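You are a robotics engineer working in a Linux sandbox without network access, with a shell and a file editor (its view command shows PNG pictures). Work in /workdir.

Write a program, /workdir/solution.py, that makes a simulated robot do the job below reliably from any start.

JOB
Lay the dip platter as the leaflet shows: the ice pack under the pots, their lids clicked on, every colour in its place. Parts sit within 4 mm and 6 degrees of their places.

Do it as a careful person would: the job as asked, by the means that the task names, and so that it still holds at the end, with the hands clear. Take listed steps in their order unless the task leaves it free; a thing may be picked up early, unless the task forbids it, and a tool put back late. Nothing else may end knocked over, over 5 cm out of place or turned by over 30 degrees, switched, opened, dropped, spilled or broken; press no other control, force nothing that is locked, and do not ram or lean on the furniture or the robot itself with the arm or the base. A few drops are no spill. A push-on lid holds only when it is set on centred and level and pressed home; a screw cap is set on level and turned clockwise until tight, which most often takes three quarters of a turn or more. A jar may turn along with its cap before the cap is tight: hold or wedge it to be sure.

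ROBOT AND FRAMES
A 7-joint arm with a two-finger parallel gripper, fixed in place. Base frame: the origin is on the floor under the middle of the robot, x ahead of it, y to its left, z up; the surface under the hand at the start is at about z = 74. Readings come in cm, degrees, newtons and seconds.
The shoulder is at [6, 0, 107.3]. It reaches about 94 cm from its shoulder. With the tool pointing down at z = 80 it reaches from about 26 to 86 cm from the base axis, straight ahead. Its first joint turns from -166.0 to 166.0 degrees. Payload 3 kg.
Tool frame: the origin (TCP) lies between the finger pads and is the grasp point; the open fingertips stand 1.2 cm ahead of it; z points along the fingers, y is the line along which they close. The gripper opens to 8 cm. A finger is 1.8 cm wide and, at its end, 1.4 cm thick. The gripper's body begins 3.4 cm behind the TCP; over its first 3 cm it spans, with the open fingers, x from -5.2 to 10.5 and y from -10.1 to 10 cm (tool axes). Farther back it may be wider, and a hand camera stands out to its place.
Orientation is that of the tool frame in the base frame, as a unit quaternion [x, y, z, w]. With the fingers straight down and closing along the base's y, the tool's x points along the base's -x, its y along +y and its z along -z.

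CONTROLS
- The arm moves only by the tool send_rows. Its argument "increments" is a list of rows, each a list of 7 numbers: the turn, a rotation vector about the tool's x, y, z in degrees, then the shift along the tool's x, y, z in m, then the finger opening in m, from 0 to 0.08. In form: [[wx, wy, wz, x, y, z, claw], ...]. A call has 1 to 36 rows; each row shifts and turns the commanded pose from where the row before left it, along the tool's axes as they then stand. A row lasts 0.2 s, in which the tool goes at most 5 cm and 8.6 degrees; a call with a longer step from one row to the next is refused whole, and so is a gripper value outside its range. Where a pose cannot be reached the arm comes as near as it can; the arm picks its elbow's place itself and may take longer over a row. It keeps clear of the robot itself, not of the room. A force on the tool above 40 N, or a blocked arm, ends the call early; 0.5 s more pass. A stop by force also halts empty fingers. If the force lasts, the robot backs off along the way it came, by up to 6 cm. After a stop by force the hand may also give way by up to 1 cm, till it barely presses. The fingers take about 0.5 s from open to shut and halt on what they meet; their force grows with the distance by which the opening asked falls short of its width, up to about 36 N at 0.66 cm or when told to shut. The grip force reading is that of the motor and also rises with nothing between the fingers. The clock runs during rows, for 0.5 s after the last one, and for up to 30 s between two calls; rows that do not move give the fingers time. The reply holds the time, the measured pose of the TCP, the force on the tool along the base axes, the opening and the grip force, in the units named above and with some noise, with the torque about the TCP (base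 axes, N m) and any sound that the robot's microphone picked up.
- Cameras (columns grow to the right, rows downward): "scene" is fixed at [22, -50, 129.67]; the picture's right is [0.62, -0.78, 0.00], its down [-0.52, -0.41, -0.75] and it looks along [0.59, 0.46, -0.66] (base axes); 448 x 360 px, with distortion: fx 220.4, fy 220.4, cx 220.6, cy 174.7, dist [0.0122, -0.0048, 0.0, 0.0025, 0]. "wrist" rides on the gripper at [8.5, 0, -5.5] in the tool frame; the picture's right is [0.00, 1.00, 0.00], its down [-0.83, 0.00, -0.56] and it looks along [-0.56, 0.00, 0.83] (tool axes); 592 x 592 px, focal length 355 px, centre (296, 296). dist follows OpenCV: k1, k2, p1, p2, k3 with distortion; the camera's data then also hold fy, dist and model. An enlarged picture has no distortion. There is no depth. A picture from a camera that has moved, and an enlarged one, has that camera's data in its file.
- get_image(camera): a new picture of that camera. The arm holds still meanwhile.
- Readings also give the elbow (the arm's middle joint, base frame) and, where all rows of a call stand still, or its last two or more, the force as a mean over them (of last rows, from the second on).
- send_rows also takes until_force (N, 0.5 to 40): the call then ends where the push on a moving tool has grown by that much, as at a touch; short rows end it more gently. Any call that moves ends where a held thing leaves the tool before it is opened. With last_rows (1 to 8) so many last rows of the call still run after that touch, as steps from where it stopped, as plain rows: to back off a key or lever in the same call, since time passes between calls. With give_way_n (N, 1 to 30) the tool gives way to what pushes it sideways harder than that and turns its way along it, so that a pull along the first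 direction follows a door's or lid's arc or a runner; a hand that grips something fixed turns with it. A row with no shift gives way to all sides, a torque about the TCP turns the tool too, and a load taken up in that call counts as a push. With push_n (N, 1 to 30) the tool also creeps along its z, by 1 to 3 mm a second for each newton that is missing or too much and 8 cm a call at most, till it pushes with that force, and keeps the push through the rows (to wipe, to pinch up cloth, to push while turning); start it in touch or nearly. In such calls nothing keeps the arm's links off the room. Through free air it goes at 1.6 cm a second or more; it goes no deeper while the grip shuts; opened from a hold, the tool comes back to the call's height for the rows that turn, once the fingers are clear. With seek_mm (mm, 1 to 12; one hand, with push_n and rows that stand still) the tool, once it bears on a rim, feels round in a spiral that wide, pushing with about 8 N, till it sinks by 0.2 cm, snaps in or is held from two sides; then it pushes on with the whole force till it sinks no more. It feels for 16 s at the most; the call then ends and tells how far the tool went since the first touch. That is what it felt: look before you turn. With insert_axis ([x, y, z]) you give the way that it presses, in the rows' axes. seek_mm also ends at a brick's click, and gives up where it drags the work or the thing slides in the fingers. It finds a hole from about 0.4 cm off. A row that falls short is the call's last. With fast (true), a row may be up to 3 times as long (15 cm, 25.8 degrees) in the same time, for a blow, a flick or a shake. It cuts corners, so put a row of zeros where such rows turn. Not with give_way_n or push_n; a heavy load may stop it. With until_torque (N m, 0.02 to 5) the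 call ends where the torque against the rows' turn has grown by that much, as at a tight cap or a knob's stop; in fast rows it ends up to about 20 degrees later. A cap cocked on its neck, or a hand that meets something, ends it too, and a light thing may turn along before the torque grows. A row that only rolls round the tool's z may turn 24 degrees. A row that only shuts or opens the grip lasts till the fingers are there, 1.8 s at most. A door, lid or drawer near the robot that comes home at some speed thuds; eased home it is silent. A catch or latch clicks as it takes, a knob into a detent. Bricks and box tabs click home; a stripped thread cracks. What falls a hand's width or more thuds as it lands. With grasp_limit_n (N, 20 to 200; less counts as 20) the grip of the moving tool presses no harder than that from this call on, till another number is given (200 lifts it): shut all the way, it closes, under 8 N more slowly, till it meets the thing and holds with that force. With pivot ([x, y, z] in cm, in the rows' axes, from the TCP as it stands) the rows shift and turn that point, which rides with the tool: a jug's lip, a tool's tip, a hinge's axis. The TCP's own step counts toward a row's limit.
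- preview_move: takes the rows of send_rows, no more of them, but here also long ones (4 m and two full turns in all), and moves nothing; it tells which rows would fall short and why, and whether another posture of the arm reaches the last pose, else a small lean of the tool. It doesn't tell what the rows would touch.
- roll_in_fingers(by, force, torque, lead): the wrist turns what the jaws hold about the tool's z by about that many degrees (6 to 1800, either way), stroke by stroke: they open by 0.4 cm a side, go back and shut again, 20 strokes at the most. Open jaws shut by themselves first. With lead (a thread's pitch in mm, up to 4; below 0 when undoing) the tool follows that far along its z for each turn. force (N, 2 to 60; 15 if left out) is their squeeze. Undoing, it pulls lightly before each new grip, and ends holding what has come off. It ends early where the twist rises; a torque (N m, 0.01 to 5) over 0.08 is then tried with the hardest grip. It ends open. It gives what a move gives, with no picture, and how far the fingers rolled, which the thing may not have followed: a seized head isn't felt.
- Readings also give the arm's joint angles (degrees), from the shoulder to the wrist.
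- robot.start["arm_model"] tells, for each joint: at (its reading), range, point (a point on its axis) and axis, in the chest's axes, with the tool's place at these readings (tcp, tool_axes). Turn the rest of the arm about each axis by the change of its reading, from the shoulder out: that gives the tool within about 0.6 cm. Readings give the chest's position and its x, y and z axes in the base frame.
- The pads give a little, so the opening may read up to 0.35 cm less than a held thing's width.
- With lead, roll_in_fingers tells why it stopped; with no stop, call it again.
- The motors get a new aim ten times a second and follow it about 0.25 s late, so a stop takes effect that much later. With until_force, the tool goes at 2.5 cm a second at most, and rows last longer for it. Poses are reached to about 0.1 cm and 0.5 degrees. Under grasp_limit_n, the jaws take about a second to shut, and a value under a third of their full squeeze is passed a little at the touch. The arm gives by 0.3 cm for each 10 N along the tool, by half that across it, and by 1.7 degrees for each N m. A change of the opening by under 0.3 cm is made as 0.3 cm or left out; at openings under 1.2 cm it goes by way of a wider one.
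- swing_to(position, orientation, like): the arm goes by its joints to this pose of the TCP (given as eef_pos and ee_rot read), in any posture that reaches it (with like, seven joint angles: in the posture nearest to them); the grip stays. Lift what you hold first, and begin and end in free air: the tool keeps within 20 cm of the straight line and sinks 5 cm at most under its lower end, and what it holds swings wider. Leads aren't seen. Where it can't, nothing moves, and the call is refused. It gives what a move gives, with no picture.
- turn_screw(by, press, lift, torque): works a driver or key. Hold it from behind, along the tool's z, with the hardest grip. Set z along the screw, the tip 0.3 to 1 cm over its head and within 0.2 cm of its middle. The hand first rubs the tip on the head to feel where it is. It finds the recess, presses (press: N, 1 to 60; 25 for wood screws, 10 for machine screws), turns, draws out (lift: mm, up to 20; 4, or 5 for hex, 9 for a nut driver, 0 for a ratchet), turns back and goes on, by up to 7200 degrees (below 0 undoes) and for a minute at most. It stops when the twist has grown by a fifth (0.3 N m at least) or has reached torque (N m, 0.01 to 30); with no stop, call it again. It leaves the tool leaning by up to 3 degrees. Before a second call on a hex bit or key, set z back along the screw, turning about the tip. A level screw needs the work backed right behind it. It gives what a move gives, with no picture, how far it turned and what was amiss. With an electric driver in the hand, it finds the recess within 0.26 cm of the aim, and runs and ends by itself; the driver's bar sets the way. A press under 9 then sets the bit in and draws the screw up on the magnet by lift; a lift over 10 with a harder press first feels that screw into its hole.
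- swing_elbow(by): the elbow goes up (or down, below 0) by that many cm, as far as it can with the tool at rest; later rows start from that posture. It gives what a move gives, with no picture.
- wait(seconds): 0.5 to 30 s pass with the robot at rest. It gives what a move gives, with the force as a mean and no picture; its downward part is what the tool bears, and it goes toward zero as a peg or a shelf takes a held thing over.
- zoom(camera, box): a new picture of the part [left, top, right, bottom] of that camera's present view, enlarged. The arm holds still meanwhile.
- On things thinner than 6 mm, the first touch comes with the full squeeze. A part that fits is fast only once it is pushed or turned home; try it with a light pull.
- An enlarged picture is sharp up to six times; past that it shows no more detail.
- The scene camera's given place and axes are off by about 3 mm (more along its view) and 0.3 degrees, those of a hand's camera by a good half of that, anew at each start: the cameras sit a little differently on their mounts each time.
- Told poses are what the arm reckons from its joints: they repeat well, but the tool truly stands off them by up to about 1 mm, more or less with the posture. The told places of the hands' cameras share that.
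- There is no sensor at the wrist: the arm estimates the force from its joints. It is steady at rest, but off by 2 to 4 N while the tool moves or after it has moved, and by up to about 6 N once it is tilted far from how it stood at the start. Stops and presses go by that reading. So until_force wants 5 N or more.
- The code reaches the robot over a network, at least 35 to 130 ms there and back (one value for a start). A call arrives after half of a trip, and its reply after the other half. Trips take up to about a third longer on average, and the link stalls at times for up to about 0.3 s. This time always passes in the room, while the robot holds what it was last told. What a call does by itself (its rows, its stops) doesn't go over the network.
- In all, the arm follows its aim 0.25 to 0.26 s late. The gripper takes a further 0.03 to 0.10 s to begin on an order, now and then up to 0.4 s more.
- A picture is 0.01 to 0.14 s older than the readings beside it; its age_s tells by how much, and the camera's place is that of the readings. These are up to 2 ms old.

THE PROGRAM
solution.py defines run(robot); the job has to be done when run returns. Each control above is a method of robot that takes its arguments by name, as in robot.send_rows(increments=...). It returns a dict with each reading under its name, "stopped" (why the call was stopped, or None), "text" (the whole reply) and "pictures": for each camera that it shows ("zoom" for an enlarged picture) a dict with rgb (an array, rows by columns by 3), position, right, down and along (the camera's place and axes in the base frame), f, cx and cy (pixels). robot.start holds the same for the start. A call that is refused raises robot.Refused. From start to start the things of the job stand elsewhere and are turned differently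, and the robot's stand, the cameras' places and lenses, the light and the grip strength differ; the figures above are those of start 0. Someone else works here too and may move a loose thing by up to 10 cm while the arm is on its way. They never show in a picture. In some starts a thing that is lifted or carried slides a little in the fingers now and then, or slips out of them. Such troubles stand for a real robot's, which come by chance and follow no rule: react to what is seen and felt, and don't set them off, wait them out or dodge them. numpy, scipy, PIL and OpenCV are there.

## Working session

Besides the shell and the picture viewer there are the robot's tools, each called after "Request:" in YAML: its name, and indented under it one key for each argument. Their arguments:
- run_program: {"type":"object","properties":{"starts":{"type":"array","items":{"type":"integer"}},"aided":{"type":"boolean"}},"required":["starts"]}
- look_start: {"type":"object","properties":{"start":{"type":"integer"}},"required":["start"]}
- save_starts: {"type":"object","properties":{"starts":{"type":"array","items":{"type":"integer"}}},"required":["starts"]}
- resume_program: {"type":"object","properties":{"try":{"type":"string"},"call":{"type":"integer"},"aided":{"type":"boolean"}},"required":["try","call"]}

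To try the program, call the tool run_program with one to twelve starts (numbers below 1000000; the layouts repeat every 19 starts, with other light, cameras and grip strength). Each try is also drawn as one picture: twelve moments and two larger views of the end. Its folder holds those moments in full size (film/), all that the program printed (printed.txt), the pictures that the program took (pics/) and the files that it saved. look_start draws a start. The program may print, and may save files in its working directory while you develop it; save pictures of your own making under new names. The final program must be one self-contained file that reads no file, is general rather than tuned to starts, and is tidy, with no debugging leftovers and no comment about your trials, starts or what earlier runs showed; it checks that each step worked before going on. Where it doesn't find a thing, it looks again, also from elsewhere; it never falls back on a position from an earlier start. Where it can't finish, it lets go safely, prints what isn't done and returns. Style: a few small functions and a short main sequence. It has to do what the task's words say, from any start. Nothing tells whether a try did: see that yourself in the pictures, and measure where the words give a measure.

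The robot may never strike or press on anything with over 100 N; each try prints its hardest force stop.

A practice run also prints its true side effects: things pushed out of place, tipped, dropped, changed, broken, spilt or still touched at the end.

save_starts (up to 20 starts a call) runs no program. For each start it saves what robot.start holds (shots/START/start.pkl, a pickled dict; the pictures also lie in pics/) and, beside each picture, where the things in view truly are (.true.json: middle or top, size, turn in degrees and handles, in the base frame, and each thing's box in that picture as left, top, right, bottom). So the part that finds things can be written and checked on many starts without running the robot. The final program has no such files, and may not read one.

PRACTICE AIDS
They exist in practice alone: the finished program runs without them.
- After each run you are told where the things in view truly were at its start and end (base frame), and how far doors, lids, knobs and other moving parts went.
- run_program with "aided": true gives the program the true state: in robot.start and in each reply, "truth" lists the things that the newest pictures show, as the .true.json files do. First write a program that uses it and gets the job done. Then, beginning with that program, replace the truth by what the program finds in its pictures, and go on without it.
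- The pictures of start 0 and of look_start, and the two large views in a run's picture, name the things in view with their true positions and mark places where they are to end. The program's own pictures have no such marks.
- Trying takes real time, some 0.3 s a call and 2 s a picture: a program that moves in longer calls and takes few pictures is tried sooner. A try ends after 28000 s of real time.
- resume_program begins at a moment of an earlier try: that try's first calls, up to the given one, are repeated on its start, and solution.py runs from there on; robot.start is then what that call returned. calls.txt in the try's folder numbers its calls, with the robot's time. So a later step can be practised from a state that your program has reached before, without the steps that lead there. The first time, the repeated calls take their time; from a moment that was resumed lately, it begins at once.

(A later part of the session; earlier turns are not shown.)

```bash
cd /workdir && ./build.sh dev && python -m pyflakes solution.py | head; wc -l src/*.py hooks.py; cat src/00_head.py src/10_geometry.py src/20_models.py
```

```text
1540 solution.py
   11 src/00_head.py
  156 src/10_geometry.py
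  128 src/20_models.py
   81 src/25_things.py
  211 src/30_vision.py
  153 src/40_world.py
  142 src/50_arm.py
   96 src/60_survey.py
  117 src/70_plan.py
  374 src/80_job.py
   71 hooks.py
 1540 total
"""Lays the dip platter in the order and the colours that its leaflet shows."""
from contextlib import suppress
from copy import copy
from dataclasses import dataclass, field
from functools import cached_property, lru_cache
from itertools import permutations, product

import cv2
import numpy as np
from numpy.linalg import inv, norm
from scipy.spatial.transform import Rotation


# ---------------------------------------------------------------- poses (4 x 4, cm, degrees)

EX, EY, EZ = np.eye(3)
DOWN = np.diag([-1.0, 1.0, -1.0])


def pose(place=(0, 0, 0), axes=np.eye(3)):
    return np.block([[axes, np.reshape(place, (3, 1))], [np.zeros(3), 1.0]])


def turn(vector):
    return Rotation.from_rotvec(np.radians(vector)).as_matrix()


def flat(x=0.0, y=0.0, z=0.0, yaw=0.0):
    return pose((x, y, z), turn(yaw * EZ))


def carry(m, points):
    return np.asarray(points, float) @ m[:3, :3].T + m[:3, 3]


def shifted(m, by):
    return pose(m[:3, 3] + by, m[:3, :3])


def nudged(m, step):
    """The pose shifted by step[:3] and turned about its origin by the rotation vector step[3:]."""
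    return pose(m[:3, 3] + step[:3], turn(step[3:]) @ m[:3, :3])


def between(a, b):
    """The step that nudges pose a to pose b."""
    return np.append(b[:3, 3] - a[:3, 3], np.degrees(Rotation.from_matrix(b[:3, :3] @ a[:3, :3].T).as_rotvec()))


def gap(a, b):
    """How far two poses are apart, in cm and in degrees."""
    return norm(between(a, b).reshape(2, 3), axis=1)


def yaw_of(m):
    return np.degrees(np.arctan2(m[1, 0] - m[0, 1], m[0, 0] + m[1, 1]))


def unit(v):
    return v / np.maximum(norm(v, axis=-1, keepdims=True), 1e-9)


def dot(a, b):
    return np.einsum("...i,...i", a, b)


def circle(count, start=0.0):
    angles = np.radians(start + np.arange(count) * 360 / count)
    return np.column_stack([np.cos(angles), np.sin(angles), 0 * angles])


def grid(a, b, counts):
    return np.stack(np.meshgrid(*map(np.linspace, a, b, counts)), -1).reshape(-1, 3)


def shell(a, b, spacing):
    """Points all over the faces of a block."""
    counts = (np.abs(np.subtract(b, a)) / spacing + 2).astype(int)
    return np.vstack([grid(a, b, np.where(axis, 2, counts)) for axis in np.eye(3)])


# ---------------------------------------------------------------- wire models

class Shape:
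    """A thing's edges and colours as they show in a picture, and the solids that it fills."""

    def __init__(self, grain=0.2, plain=False):
        self.grain, self.plain = grain, plain      # plain: of one colour right up to its outline
        self.edges = np.zeros((0, 14))        # point, way, two face normals, rounding, shows as a crease
        self.skin = np.zeros((0, 7))          # point, normal, colour
        self.surface = np.zeros((0, 3))
        self.boxes, self.drums = [], []

    def add_edges(self, points, ways, face_a, face_b, rounding=0.0, crease=True):
        columns = np.broadcast_arrays(points, ways, face_a, face_b)
        self.edges = np.vstack([self.edges, np.hstack([*columns, np.tile([rounding, crease], (len(points), 1))])])
        return self

    def line(self, a, b, face_a=EZ, face_b=EZ, rounding=0.0, spacing=0.5, crease=True):
        way = np.subtract(b, a)
        count = max(2, int(norm(way) / spacing + 0.4))
        points = a + np.outer((np.arange(count) + 1) / (count + 1), way)
        return self.add_edges(points - rounding * (face_a + face_b), unit(way), face_a, face_b, rounding, crease)

    def ring(self, centre, radius, up=1, out=1):
        radial = circle(max(16, int(14 * radius)))
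        return self.add_edges(centre + radius * radial, np.cross(EZ, radial), up * EZ, out * radial)

    def box(self, a, b, edges="", rounding=0.0, spacing=0.5):
        """A block between two corners; edges names those that show: t(op), u(pright), b(ottom)."""
        low, high = np.minimum(a, b), np.maximum(a, b)
        self.boxes.append((low + 0.3 * rounding, high - 0.3 * rounding))
        self.surface = np.vstack([self.surface, shell(low, high, self.grain)])
        for (way, u, v), s, t in product([(EX, EY, EZ), (EY, EX, EZ), (EZ, EX, EY)], (-1, 1), (-1, 1)):
            if ("u" if way[2] else "t" if t > 0 else "b") in edges:
                start = np.where(s * u + t * v > 0, high, low)
                self.line(start, start + way * (high - low), s * u, t * v, rounding, spacing)
        return self

    def drum(self, x, y, low, high, radius, shows=True):
        self.drums.append((x, y, low, high, radius))
        out, arc, z = shell((0, 0, low), (radius, 2 * np.pi * radius, high), self.grain).T
        self.surface = np.vstack([self.surface, np.c_[x + out * np.cos(arc / radius), y + out * np.sin(arc / radius), z]])
        for u, v in product((-EX, EX), (-EY, EY)) if shows else ():
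            corner = (x, y, 0) + radius * (u + v)
            self.line(corner + low * EZ, corner + high * EZ, u, v, radius, 0.35, crease=False)
        return self

    def paint(self, colour, points, normals=(0, 0, 0)):
        columns = np.broadcast_arrays(points, normals)
        self.skin = np.vstack([self.skin, np.hstack([*columns, np.full((len(points), 1), list(COLOURS).index(colour))])])
        return self

    @cached_property
    def halo(self):
        """Points around the shape, painted like it."""
        corners = grid(self.surface.min(0) - 1.2, self.surface.max(0) + 1.2, (2, 2, 2))
        return np.column_stack([corners, 0 * corners, np.full(8, self.skin[0, 6])])

    def outline(self, eye, chosen=slice(None)):
        """Points on the edges as seen from eye (or from many), the edges' ways, which of them show,
        and for those that bound the thing, the way out of it."""
        points, ways, face_a, face_b, rounding, crease = np.hsplit(self.edges[chosen], [3, 6, 9, 12, 13])
        sight = eye[..., None, :] - points
        see_a, see_b = dot(sight, face_a) > 0, dot(sight, face_b) > 0
        across = np.cross(ways, sight)
        near = np.minimum(rounding / norm(across, axis=-1, keepdims=True), 1)
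        across = unit(across)
        tangent = across * np.sign(dot(across, face_a + face_b))[..., None] * np.sqrt(1 - near ** 2)
        bulge = np.where((see_a & see_b)[..., None], unit(face_a + face_b), tangent + near * np.cross(across, ways))
        rim = see_a ^ see_b
        return points + rounding * bulge, ways, rim | (see_a & (crease[:, 0] > 0)), tangent * rim[..., None]

    def hides(self, eye, points, margin):
        """Which points lie behind the solids, grown by margin."""
        sight = eye - points + 1e-9
        hidden = np.zeros(len(points), bool)
        for low, high in self.boxes:
            a, b = (low - margin - points) / sight, (high + margin - points) / sight
            hidden |= np.maximum(np.minimum(a, b).max(1), 0) < np.minimum(np.maximum(a, b).min(1), 1)
        for x, y, low, high, radius in self.drums:
            a, b = (low - margin - points[:, 2]) / sight[:, 2], (high + margin - points[:, 2]) / sight[:, 2]
            first, last = np.maximum(np.minimum(a, b), 0), np.minimum(np.maximum(a, b), 1)
            off, way = points[:, :2] - (x, y), sight[:, :2]
            nearest = np.clip(-dot(off, way) / dot(way, way), first, last)
            hidden |= (first < last) & (norm(off + nearest[:, None] * way, axis=1) < radius + margin)
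        return hidden


# ---------------------------------------------------------------- what the things look like

COLOURS = {  # hue, how far off it may be, least and most saturation, least brightness
    "slate": (205, 180, 0.0, 0.22, 60), "wood": (34, 9, 0.28, 0.8, 50), "white": (0, 180, 0.0, 0.16, 165),
    "clear": (0, 180, 0.0, 0.25, 165), "sky": (202, 12, 0.33, 1.0, 150), "blue": (226, 17, 0.22, 1.0, 30),
    "green": (138, 22, 0.22, 1.0, 30), "red": (1, 11, 0.4, 1.0, 50), "cream": (48, 22, 0.07, 0.32, 170),
    "herb": (73, 14, 0.17, 0.45, 120), "salmon": (22, 8, 0.38, 0.68, 150), "orange": (20, 6, 0.5, 1.0, 65),
    "lime": (98, 32, 0.22, 0.8, 40), "ivory": (42, 38, 0.03, 0.27, 95), "yellow": (52, 10, 0.38, 1.0, 130),
}
BOARD_GREY = np.array([136, 141, 145])
SLOTS = 5.28 * (np.arange(4) - 1.5)
SOCKETS, RACKS, RAILS = [(0.5, -42), (8, -42)], list(product((-11.6, -7.6), (24, 37))), (18.5, 42.4)    # stands on the boards
DRAWING, DRAWING_SCALE = np.array([4.7, -10.15, 0]), 0.35       # the view from above on the leaflet


@lru_cache(None)
def fingers_shape(opening):
    """The fingers, in the tool's frame."""
    shape = Shape(0.3)
    steps = [(0, 1.47, 1.2, 0.1), (0, 1.62, 0.1, -0.5), (0.7, 2.05, -0.5, -1.3), (0.9, 2.4, -1.3, -1.9), (0.9, 2.75, -1.9, -3.4)]
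    for side, (inner, outer, a, b) in product((-1, 1), steps):
        shape.box((-0.92, side * (opening / 2 + inner), a), (0.92, side * (opening / 2 + outer), b))
    return shape


@lru_cache(None)
def palm_shape():
    """The gripper's body, the camera and the wrist, in the tool's frame."""
    shape = Shape(0.8).box((-2.3, -10.1, -3.4), (2.3, 10.1, -10)).drum(0, 0, -22, -9, 5.5, False)
    return shape.box((0, -2, -4.7), (10.9, 2, -9)).box((-5.2, -3.2, -5), (0, 3.2, -9))


def finger_edges(opening):
    shape = Shape()
    pad_top, pad_far, pad_inner, pad_tip = (0.88, 0.92, -0.53), (-0.9, 0.82, -0.515), (-0.96, 0.02, -0.45), (0.75, 0.97, 1.09)
    tip, heel, bend = (0.755, 1.447, 1.07), (0.70, 1.635, -0.435), (0.95, 2.54, -2.17)
    lines = [(pad_top, pad_far), (pad_far, pad_inner), (pad_top, pad_tip), (tip, heel), (heel, bend),
             (pad_far, (-0.85, 1.53, -1.9)), (tip, (0.75, 0.2, 1.09))]
    for side, ends in product((-1, 1), lines):
        a, b = (np.add(ends, (0, opening / 2, 0)) * (1, side, 1))
        shape.line(a, b, EX, EX, spacing=0.15)
    return shape


def boards_shape():
    shape = Shape()
    for side in (-1, 1):
        a, b = np.array([(-13.9, 16.63 * side, 0), (11.8, 44.33 * side, 0.8)])
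        shape.box(a, b).box(a, b - 0.08 * EZ, "t", spacing=1.2).paint("slate", grid(a + (1, side, 0.8), b - (1, side, 0), (4, 3, 1)))
    for x, y in SOCKETS:
        shape.drum(x, y, 0.8, 3.0, 1.1, False)
    for y in RAILS:
        shape.box((4.1, y - 0.5, 0.8), (10.8, y + 0.5, 1.8))
    return shape.paint("wood", grid((-16.5, -42, 0), (-16.5, 42, 0), (1, 10, 1))).paint("wood", grid((-8, -12, 0), (8, 12, 0), (3, 2, 1)))


def leaflet_shape():
    """The sheet: x runs up it, z stands out of it."""
    shape = Shape().box((0, -21.3, -0.2), (30.1, 21.3, 0), "t", spacing=1.2)
    corners = DRAWING + DRAWING_SCALE * np.array([(-10, -14, 0), (-10, 14, 0), (10, 14, 0), (10, -14, 0)])
    for a, b in zip(corners, np.roll(corners, 1, 0)):
        shape.line(a, b)
    return shape.paint("white", grid((0.5, -20, 0), (29, 20, 0), (2, 8, 1))).paint("white", grid((3, -2, 0), (7, 2, 0), (2, 2, 1)))


def platter_shape():
    shape = Shape().box((-10, -14, 0), (10, 14, 0.75)).paint("wood", grid((-9.6, -13.6, 2), (9.6, 13.6, 2), (2, 6, 1)))
    for x, high in (-10, 2.4), (0, 4.8), (9.2, 4.8):
        shape.box((x, -14, 0), (x + 0.8, 14, high), "t", 0.1)
    for side in (-1, 1):
        shape.box((-9.2, 13.2 * side, 0), (0, 14 * side, 2.4), "t", 0.1).box((0.8, 13.2 * side, 0), (9.2, 14 * side, 4.8), "t", 0.1)
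        shape.box((0.8, 11.3 * side, 0), (9.2, 13.2 * side, 3.95)).line((0.8, 11.3 * side, 4), (9.2, 11.3 * side, 4), EZ, -side * EY, 0.1)
        for x in 0.8, 8.1:
            shape.box((x, 7 * side, 0), (x + 1.1, 11.3 * side, 1.6), "t", 0.05)
        for x, y in product((-9.2, -0.6), SLOTS):
            shape.box((x, y + 0.38 * side, 0.8), (x + 0.6, y + 0.62 * side, 2.4), "t", spacing=0.25)
    return shape


def ice_shape():
    return Shape(plain=True).box((-2.77, -10.97, 0), (2.77, 10.97, 1.77), "tub", 0.3).paint("sky", grid((-2, -10, 0.9), (2, 10, 0.9), (2, 8, 1)))


def holder_shape():
    shape = Shape().box((-4.05, -13.05, 0), (4.05, 13.05, 0.45), "t").paint("white", grid((-3.3, -12, 0.4), (3.3, 12, 0.4), (2, 8, 1)))
    for y in -8.8, 0, 8.8:
        shape.ring((0, y, 0.45), 2.53, out=-1)
    for y in -4.4, 4.4:
        shape.drum(0, y, 0.45, 2.8, 0.9).ring((0, y, 2.8), 0.9)
    return shape


def pot_shape(colour, dip):
    shape = Shape().drum(0, 0, 0, 5.15, 2.38).ring(5.12 * EZ, 2.38).ring(5.12 * EZ, 2.13, out=-1).ring(0.08 * EZ, 2.36, up=-1)
    return shape.paint(colour, 2.3 * circle(12) + 3.8 * EZ, circle(12)).paint(dip, 0.9 * circle(5) + 4.6 * EZ, EZ)


def lid_shape():
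    shape = Shape().drum(0, 0, 0, 1.35, 2.74).ring(1.3 * EZ, 2.74).ring(0.93 * EZ, 2.74).ring(0.1 * EZ, 2.73, up=-1)
    return shape.paint("clear", 2 * circle(10) + EZ)


def spoon_shape():
    shape = Shape().drum(0, 0, 0, 7.6, 0.44).paint("wood", grid((0, 0, 3), (0, 0, 10.5), (1, 1, 10)))
    rim = circle(20)[:, [2, 0, 1]] * (1, 1.2, 1.8) + (-0.3, 0, 9.4)
    for a, b in zip(rim, np.roll(rim, 1, 0)):
        shape.line(a, b, -EX, unit(np.cross(b - a, -EX)))
    return shape.box((-0.2, -0.8, 8.1), (0.35, 0.8, 10.7))


def divider_shape():
    shape = Shape().box((-0.2, -4.45, 0), (0.2, 4.45, 2.8), "tub", 0.04)
    for end, (z, face) in product((-EY, EY), [(0, -EZ), (2.8, EZ)]):
        shape.line(4.45 * end + (-0.12, 0, z), 4.45 * end + (0.12, 0, z), end, face, 0.04, 0.04)
    return shape.paint("white", grid((0, -4.2, 1.8), (0, 4.2, 2.7), (1, 6, 2)))


def bundle_shape(colour):
    shape = Shape(plain=True).box((-3.5, -1.7, 1.25), (3.5, 1.7, 2.2), rounding=0.2).box((-3.5, -1.15, 0.3), (3.5, 1.15, 3.15))
    middle, radial = 1.72 * EZ, circle(20)[:, [2, 0, 1]]
    for u, v in product((-EY, EY), (-EZ, EZ)):
        corner = middle + 1.72 * (u + v)
        shape.line(corner - 3.5 * EX, corner + 3.5 * EX, u, v, 1.72, 0.35, crease=False)
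    for x, face in (-3.5, -EX), (3.5, EX), (-0.06, radial), (0, radial), (0.06, radial):       # the ends and the band
        shape.add_edges(middle + 1.72 * radial + x * EX, np.cross(EX, radial), radial, face)
    return shape.paint(colour, grid((-2.9, -0.9, 1.72), (2.9, 0.9, 1.72), (6, 2, 1)))
python3.13: No module named pyflakes
```

```bash
cd /workdir && cat src/25_things.py src/30_vision.py
```

```text
# ---------------------------------------------------------------- how the things lie and are held

HALF_TURNS, ALL_TURNS = [flat(), flat(yaw=180)], [flat(yaw=yaw) for yaw in range(0, 360, 15)]


@dataclass(eq=False)
class Kind:
    grips: tuple = ()           # a point between the pads, the line they close along, its width, its drawback
    twins: tuple = (flat(),)    # the turns that leave it as it was
    rests: tuple = (flat(),)    # how it can lie on level ground
    stands: tuple = (flat(),)   # how it may be put down there
    seats: tuple = ()           # where the boards have a stand for it
    wobble: float = 8.0         # how far it may lean where it is found, in degrees
    short: float = 0.45         # how far short of its place it may be let go
    room: float = None          # how far off its place it may lie, if that place does not hold it
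    drop: float = 0.0           # how far it has to slide in by itself, where the fingers can't follow
    squeeze: float = 32.0       # how hard it is gripped, in newtons
    rolls: bool = False         # about its x
    clicks: bool = False
    feels: bool = False         # whether it can feel its way in, like a round peg


@dataclass(eq=False)
class Thing:
    name: str
    shape: Shape
    pose: np.ndarray = None
    kind: Kind = Kind(wobble=0)
    base: object = None       # what it belongs in or on,
    place: np.ndarray = None  # and where
    laid: bool = False        # whether it is home there
    pressed: bool = False     # whether it was pressed since it was last put down
    fitting: list = field(default_factory=list)     # the parts that belong in or on it
    detours: int = 0          # how often it was put down elsewhere
    nudges: int = 0           # how often it was drawn towards its place
    misses: list = field(default_factory=list)      # the grasps that failed
    doubts: list = field(default_factory=list)      # where it was thought to be when something went wrong

    @property
    def goal(self):
        return self.base.pose @ self.place

    @property
    def riders(self):
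        return [part for part in self.fitting if part.laid]

    def move_to(self, at):
        for rider in self.riders:
            rider.move_to(at @ inv(self.pose) @ rider.pose)
        self.pose = at


def make_parts():
    """The parts by their sort; their places are given by the leaflet."""
    ice = Kind([((0, 0, z), EX, 5.55, z) for z in (0.8, 1.0)], HALF_TURNS, room=0.29, drop=4.0)
    holder = Kind([((0, 4.4, z), way, 1.8, z) for z in (1.4, 1.9) for way in circle(12)[:6]], HALF_TURNS)
    pot = Kind([((0, 0, z), EX, 4.8, z) for z in (3.8, 4.4)], ALL_TURNS, [flat(), pose(2.4 * EZ, turn(90 * EY))],
               [flat(), *(pose(0.62 * EZ, turn(lean * EX)) for lean in (-15, 15))], short=1.0, feels=True)
    lid = Kind([((0, 0, z), EX, 5.5, 4 * z) for z in (0.75, 1.0, 1.25)], ALL_TURNS, short=0.6, clicks=True)
    lying = [pose((-np.sign(lean) * 5.6, 0, 0.45), turn(lean * EY)) for lean in (90, -90, 76, -76)]
    spoon = Kind([((0, 0, 8.9), EX, 0.7, 0), ((0, 0, 9.4), EY, 2.4, 3), *(((0, 0, z), EY, 0.88, 8) for z in (3.5, 6.5))],
                 rests=[flat(), *lying[:2]], stands=lying, seats=[flat(x, y, 0.8) for x, y in SOCKETS], short=2.0, feels=True)
    flips, on_end = HALF_TURNS + [pose(2.8 * EZ, turn(180 * axis)) for axis in (EX, EY)], pose(4.45 * EZ, turn(90 * EX))
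    divider = Kind([((0, 0, 1.9), EX, 0.4, 0), ((0, 0, 2.3), EX, 0.4, 1), ((0, 1.5, 1.9), EX, 0.4, 3), ((0, 0, 1.4), EZ, 2.8, 5)], flips,
                   [flat(), pose(0.2 * EZ, turn(90 * EY)), on_end], [flat(), on_end], [flat(x, y, 0.8) for x, y in RACKS],
                   short=0.9, room=0.36)
    bundle = Kind([*(((0, 0, z), EY, 3.35, 4 * z) for z in (1.8, 2.1)), ((0, 0, 1.8), EX, 7.0, 32), ((0, 0, 3.5), EY, 2.3, 36)],
                  HALF_TURNS, wobble=4, room=0.29, drop=2.3, squeeze=20, rolls=True)
    vegetables = {"carrot": "orange", "cucumber": "lime", "pepper": "red", "radish": "ivory", "corn": "yellow"}
    dips = {"green": "herb", "blue": "cream", "red": "salmon"}
    return {
        "ice": [Thing("ice pack", ice_shape(), kind=ice)],
        "holder": [Thing("pot holder", holder_shape(), kind=holder)],
        "pots": [Thing(f"{colour} pot", pot_shape(colour, dip), kind=pot) for colour, dip in dips.items()],
        "lids": [Thing("lid", lid_shape(), kind=lid) for _ in range(3)],
        "spoons": [Thing("spoon", spoon_shape(), kind=spoon) for _ in range(2)],
        "dividers": [Thing("divider", divider_shape(), kind=divider) for _ in range(4)],
        "bundles": [Thing(f"{name} bundle", bundle_shape(colour), kind=bundle) for name, colour in vegetables.items()],
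    }


# ---------------------------------------------------------------- pictures

RANDOM = np.random.default_rng(0)
MODEL_ERROR = 0.06      # how true the models' edges are, in cm


def camera_of(picture):
    return pose(picture["position"], np.column_stack([picture[key] for key in ("right", "down", "along")]))


class View:
    """A picture of the hand's camera, with the camera's pose and the hand that shows in it."""

    def __init__(self, picture, camera, tool, opening, gain=1):
        self.rgb, self.glare = cv2.GaussianBlur(picture["rgb"] * np.float32(gain), (0, 0), 0.8), 255 * np.float32(np.min(gain))
        self.focal, self.centre = picture["f"], np.array([picture["cx"], picture["cy"]]) - 0.5
        self.camera, self.hand = camera, Thing("hand", fingers_shape(round(opening, 1)), tool)
        self.fresh = np.ones(self.rgb.shape[:2], bool)      # where edges are not accounted for

    def project(self, points):
        local = carry(inv(self.camera), points)
        return self.centre + self.focal * local[..., :2] / np.maximum(local[..., 2:], 0.01)

    def read(self, image, pixels):
        """The image's values at these pixels; zero outside it."""
        u, v = np.moveaxis(np.clip(pixels + 0.5, 0, np.array(image.shape[1::-1]) - 1).astype(int), -1, 0)
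        return image[v, u]

    def hidden(self, points, things, margin=0.12):
        hidden = np.zeros(len(points), bool)
        for thing in things:
            back = inv(thing.pose)
            hidden |= thing.shape.hides(carry(back, self.camera[:3, 3]), carry(back, points), margin)
        return hidden

    def without(self, known, covered):
        """The same view with the edges of the known things blanked out, and the covered ones wholly."""
        fresh = np.ones(self.free.shape, np.uint8)
        for thing in known:
            points, ways, _, _ = edges_in_view(self, thing, [])
            cv2.polylines(fresh, self.project(points[:, None] + 0.5 * np.stack([ways, -ways], 1)).round().astype(np.int32), False, 0, 4)
        free = self.free.astype(np.uint8)
        for thing in covered:
            points = carry(thing.pose, thing.shape.surface[::7])
            points = points[carry(inv(self.camera), points)[:, 2] > 2]
            if len(points):
                cv2.fillConvexPoly(free, cv2.convexHull(self.project(points).astype(np.int32)), 0)
        view = copy(self)
        view.free, view.fresh, view.grain, view.colours = free > 0, fresh > 0, self.grain * fresh, self.colours
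        return view

    @cached_property
    def free(self):
        """Where the picture shows something other than the fingers."""
        size = self.rgb.shape[1::-1]
        pixels = grid((0, 0, 1), (size[0], size[1], 1), (148, 148, 1))
        far = carry(self.camera, 30 * (pixels - (*self.centre, 0)) / (self.focal, self.focal, 1))
        free = np.pad(~self.hidden(far, [self.hand]).reshape(148, 148)[1:-1, 1:-1], 1)
        return cv2.resize(free.astype(np.uint8), size, interpolation=cv2.INTER_NEAREST) > 0

    @cached_property
    def grain(self):
        """The way of the edges around each pixel, as a complex number of twice its angle."""
        slope = (cv2.Sobel(self.rgb, -1, 0, 1) - 1j * cv2.Sobel(self.rgb, -1, 1, 0)) / 8
        square = (slope ** 2).sum(2)
        real, imaginary, power = (cv2.GaussianBlur(part, (0, 0), 2.0) for part in (square.real, square.imag, (abs(slope) ** 2).sum(2)))
        return (real + 1j * imaginary) / (power + 15)

    @cached_property
    def colours(self):
        """For each pixel and each of COLOURS, whether the pixel has it."""
        hue, saturation, value = np.split(cv2.cvtColor(np.minimum(self.rgb, self.glare), cv2.COLOR_RGB2HSV), 3, axis=2)
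        saturation += 0.25 * (saturation > 0.15) * (np.median(self.rgb, 2, keepdims=True) > self.glare)      # glare washes colours out
        middle, wide, least, most, dark = np.array(list(COLOURS.values()), np.float32).T
        return (abs((hue - middle + 180) % 360 - 180) <= wide) & (least <= saturation) & (saturation <= most) & (value >= dark)


def colour_share(skin, poses, views):
    """For each pose, the share of the skin that shows in its own colour."""
    points, normals, colour = np.hsplit(skin, [3, 6])
    good, seen = 0, 0.2 * len(points)
    for view in views:
        eyes = np.einsum("ni,nij->nj", view.camera[:3, 3] - poses[:, :3, 3], poses[:, :3, :3])
        pixels = view.project(points @ poses[:, :3, :3].transpose(0, 2, 1) + poses[:, None, :3, 3])
        shows = view.read(view.free, pixels) & (eyes @ normals.T >= dot(points, normals))
        matches = view.read(view.colours, pixels)[:, np.arange(len(points)), colour[:, 0].astype(int)]
        good, seen = good + (shows & matches).sum(1), seen + shows.sum(1)
    return good / seen


def edge_share(shape, poses, views):
    """For each pose, how well the pictures' edges run along the shape's."""
    chosen = np.linspace(0, len(shape.edges) - 1, 110).astype(int)
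    good, seen = 0, 15
    for view in views:
        eyes = np.einsum("ni,nij->nj", view.camera[:3, 3] - poses[:, :3, 3], poses[:, :3, :3])
        points, ways, shows, _ = shape.outline(eyes, chosen)
        pixels, ahead = (view.project(p @ poses[:, :3, :3].transpose(0, 2, 1) + poses[:, None, :3, 3]) for p in (points, points + 0.05 * ways))
        shows &= view.read(view.free, pixels)
        way = unit(ahead - pixels) @ (1, -1j)
        good, seen = good + (shows * (view.read(view.grain, pixels) * way ** 2).real).sum(1), seen + shows.sum(1)
    return good / seen


def scatter(poses, spread, count):
    """So many poses strewn around the given ones."""
    poses = np.array(poses)[np.arange(count) % len(poses)]
    steps = RANDOM.normal(size=(count, 6)) * spread
    poses[:, :3, 3] += steps[:, :3]
    poses[:, :3, :3] = turn(steps[:, 3:]) @ poses[:, :3, :3]
    return poses


def likely_poses(shape, guesses, views, spread):
    """Climbs from the best of many guessed poses to the few that suit the pictures best."""
    def contrast(poses):
        return colour_share(shape.skin, poses, views) * (1 - 0.6 * colour_share(shape.halo, poses, views))

    def merit(poses):
        return contrast(poses) * (0.3 + edge_share(shape, poses, views))

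    shares = np.concatenate([contrast(part) for part in np.array_split(guesses, len(guesses) // 5000 + 1)])
    poses = guesses[np.argsort(-shares)[:min(12000, 1500 + (shares > 0.6 * shares.max()).sum())]]
    merits = np.concatenate([merit(part) for part in np.array_split(poses, 4)])
    for keep, scale in (200, 1.0), (120, 0.8), (80, 0.6), (60, 0.4), (50, 0.3), (40, 0.2):
        best = np.argsort(-merits)[:keep]
        tried = np.concatenate([poses[best], scatter(poses[best], scale * spread, 9 * keep)])
        merits = merit(tried).reshape(10, keep)
        poses, merits = tried[merits.argmax(0) * keep + np.arange(keep)], merits.max(0)
    distinct = []
    for at in poses[np.argsort(-merits)]:
        if all(norm(at[:3, 3] - other[:3, 3]) > 0.8 for other in distinct):
            distinct.append(at)
    return distinct[:5]


def edges_in_view(view, thing, others):
    """The thing's edge points that the view shows, their ways along and out, and their share of all that face it."""
    eye, axes = carry(inv(thing.pose), view.camera[:3, 3]), thing.pose[:3, :3]
    points, ways, facing, outward = thing.shape.outline(eye)
    facing &= ~thing.shape.hides(eye, points, -0.05)
    points = carry(thing.pose, points)
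    shows = facing & (abs(view.project(points) / view.rgb.shape[1::-1] - 0.5) < 0.49).all(1)
    shows[shows] = ~view.hidden(points[shows], others) & view.read(view.fresh, view.project(points[shows]))
    return points[shows], ways[shows] @ axes.T, outward[shows] @ axes.T, shows.sum() / max(facing.sum(), 1)


def edge_marks(view, thing, others, frame, reach):
    """For the thing's edge points in view: how a step in frame moves them across the edge (pixels),
    and the offsets and strengths of the nearby edges in the picture."""
    points, ways, outward, _ = edges_in_view(view, thing, others)
    if not len(points):
        return np.zeros((0, 14))
    pixels = view.project(points)
    along = unit(view.project(points + 0.01 * ways) - pixels)
    across = along[:, ::-1] * (1, -1)
    side = np.sign(dot(view.project(points + 0.01 * outward) - pixels, across))[:, None]
    by_shift = np.column_stack([dot(view.project(points + 0.01 * axis) - pixels, across) / 0.01 for axis in frame[:3, :3].T])
    by_turn = np.radians(np.cross(carry(inv(frame), points), by_shift))
    span = min(reach * norm(by_shift, axis=1).mean(), 40) + 3
    offsets = np.arange(-span, span, 0.34)
    strip = (pixels[:, None] + offsets[:, None] * across[:, None]).astype(np.float32)
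    profile = sum(cv2.remap(view.rgb, strip + np.float32(k * along[:, None]), None, cv2.INTER_CUBIC, borderMode=cv2.BORDER_REPLICATE) for k in (-2, 0, 2)) / 3
    slope = norm(profile[:, 4:] - profile[:, :-4], axis=2)
    peaks = (slope[:, 1:-1] * (slope[:, 1:-1] >= slope[:, 2:]) * (slope[:, 1:-1] > slope[:, :-2])) ** 2
    peaks *= view.read(view.fresh, strip[:, 3:-3]) / (peaks + 60)
    if thing.shape.plain:
        own = view.colours[..., int(thing.shape.skin[0, 6])]
        inside, outside = (view.read(own, strip[:, 3:-3] + k * (side * across)[:, None]) for k in (-2.5, 2.5))
        bounding = peaks * (inside & ~outside)
        peaks = np.where(bounding.max(1, keepdims=True) > 0.3, np.maximum(bounding, 0.15 * peaks), peaks)
    strongest = np.argsort(-peaks, axis=1)[:, :4]
    blur = np.maximum(MODEL_ERROR * norm(by_shift, axis=1, keepdims=True), 1)
    return np.hstack([np.hstack([by_shift, by_turn, offsets[3:-3][strongest]]) / blur, np.take_along_axis(peaks, strongest, 1)])


def best_step(marks, spread, so_far, starts, widest):
    """The step that lays most edge points on edges of the picture, and the share that then lie on one;
    in that share, few edges that run one way count as much as many that run another."""
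    moves, offsets, strengths = np.hsplit(marks, [6, 10])
    steps = RANDOM.normal(size=(starts, 6)) * spread * np.linspace(0, 1, starts)[:, None]
    for width in np.geomspace(widest, 1.0, 9):
        miss = offsets - (steps @ moves.T)[..., None]
        near = strengths * np.exp(-0.5 * (miss / width) ** 2)
        total = near.sum(2) + 0.1
        stiffness = (moves.T * (1 - 0.1 / total)[:, None]) @ moves + np.diag((2 * width / spread) ** 2)
        pull = ((near * miss).sum(2) / total) @ moves - (steps + so_far) * (2 * width / spread) ** 2
        steps += np.linalg.solve(stiffness, pull[..., None])[..., 0]
    best = np.argmax(np.log(total).sum(1) - 2 * (((steps + so_far) / spread) ** 2).sum(1))
    ways = unit(moves[:, :3])
    weights = dot(ways @ inv(ways.T @ ways + (4 + len(ways) / 12) * np.eye(3)), ways)
    return steps[best], near[best].max(1) @ weights / max(weights.sum(), 1.6)


def fit(thing, views, others, spread, frame=None):
    """The thing's pose near the present one that suits the pictures' edges best, and how well.
    spread is how far it may be off, in the axes of frame."""
    frame = pose(thing.pose[:3, 3]) if frame is None else frame
    spread, total = np.array(spread, float), np.zeros(6)
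    moved = Thing(thing.name, thing.shape, thing.pose)
    reach = 2.5 * spread[:3].max() + 4 * np.radians(spread[3:].max())
    for scale, starts, widest in (1, 120, 4.0), (0.25, 1, 2.0), (0.1, 1, 1.2):
        marks = np.vstack([edge_marks(view, moved, others + [view.hand] * (thing.name != "fingers"), frame, scale * reach) for view in views])
        if len(marks) < 8:
            return thing.pose, 0.0
        step, share = best_step(marks, spread, total, starts, widest)
        total += step
        moved.pose = frame @ nudged(pose(), total) @ inv(frame) @ thing.pose
    return moved.pose, share
```

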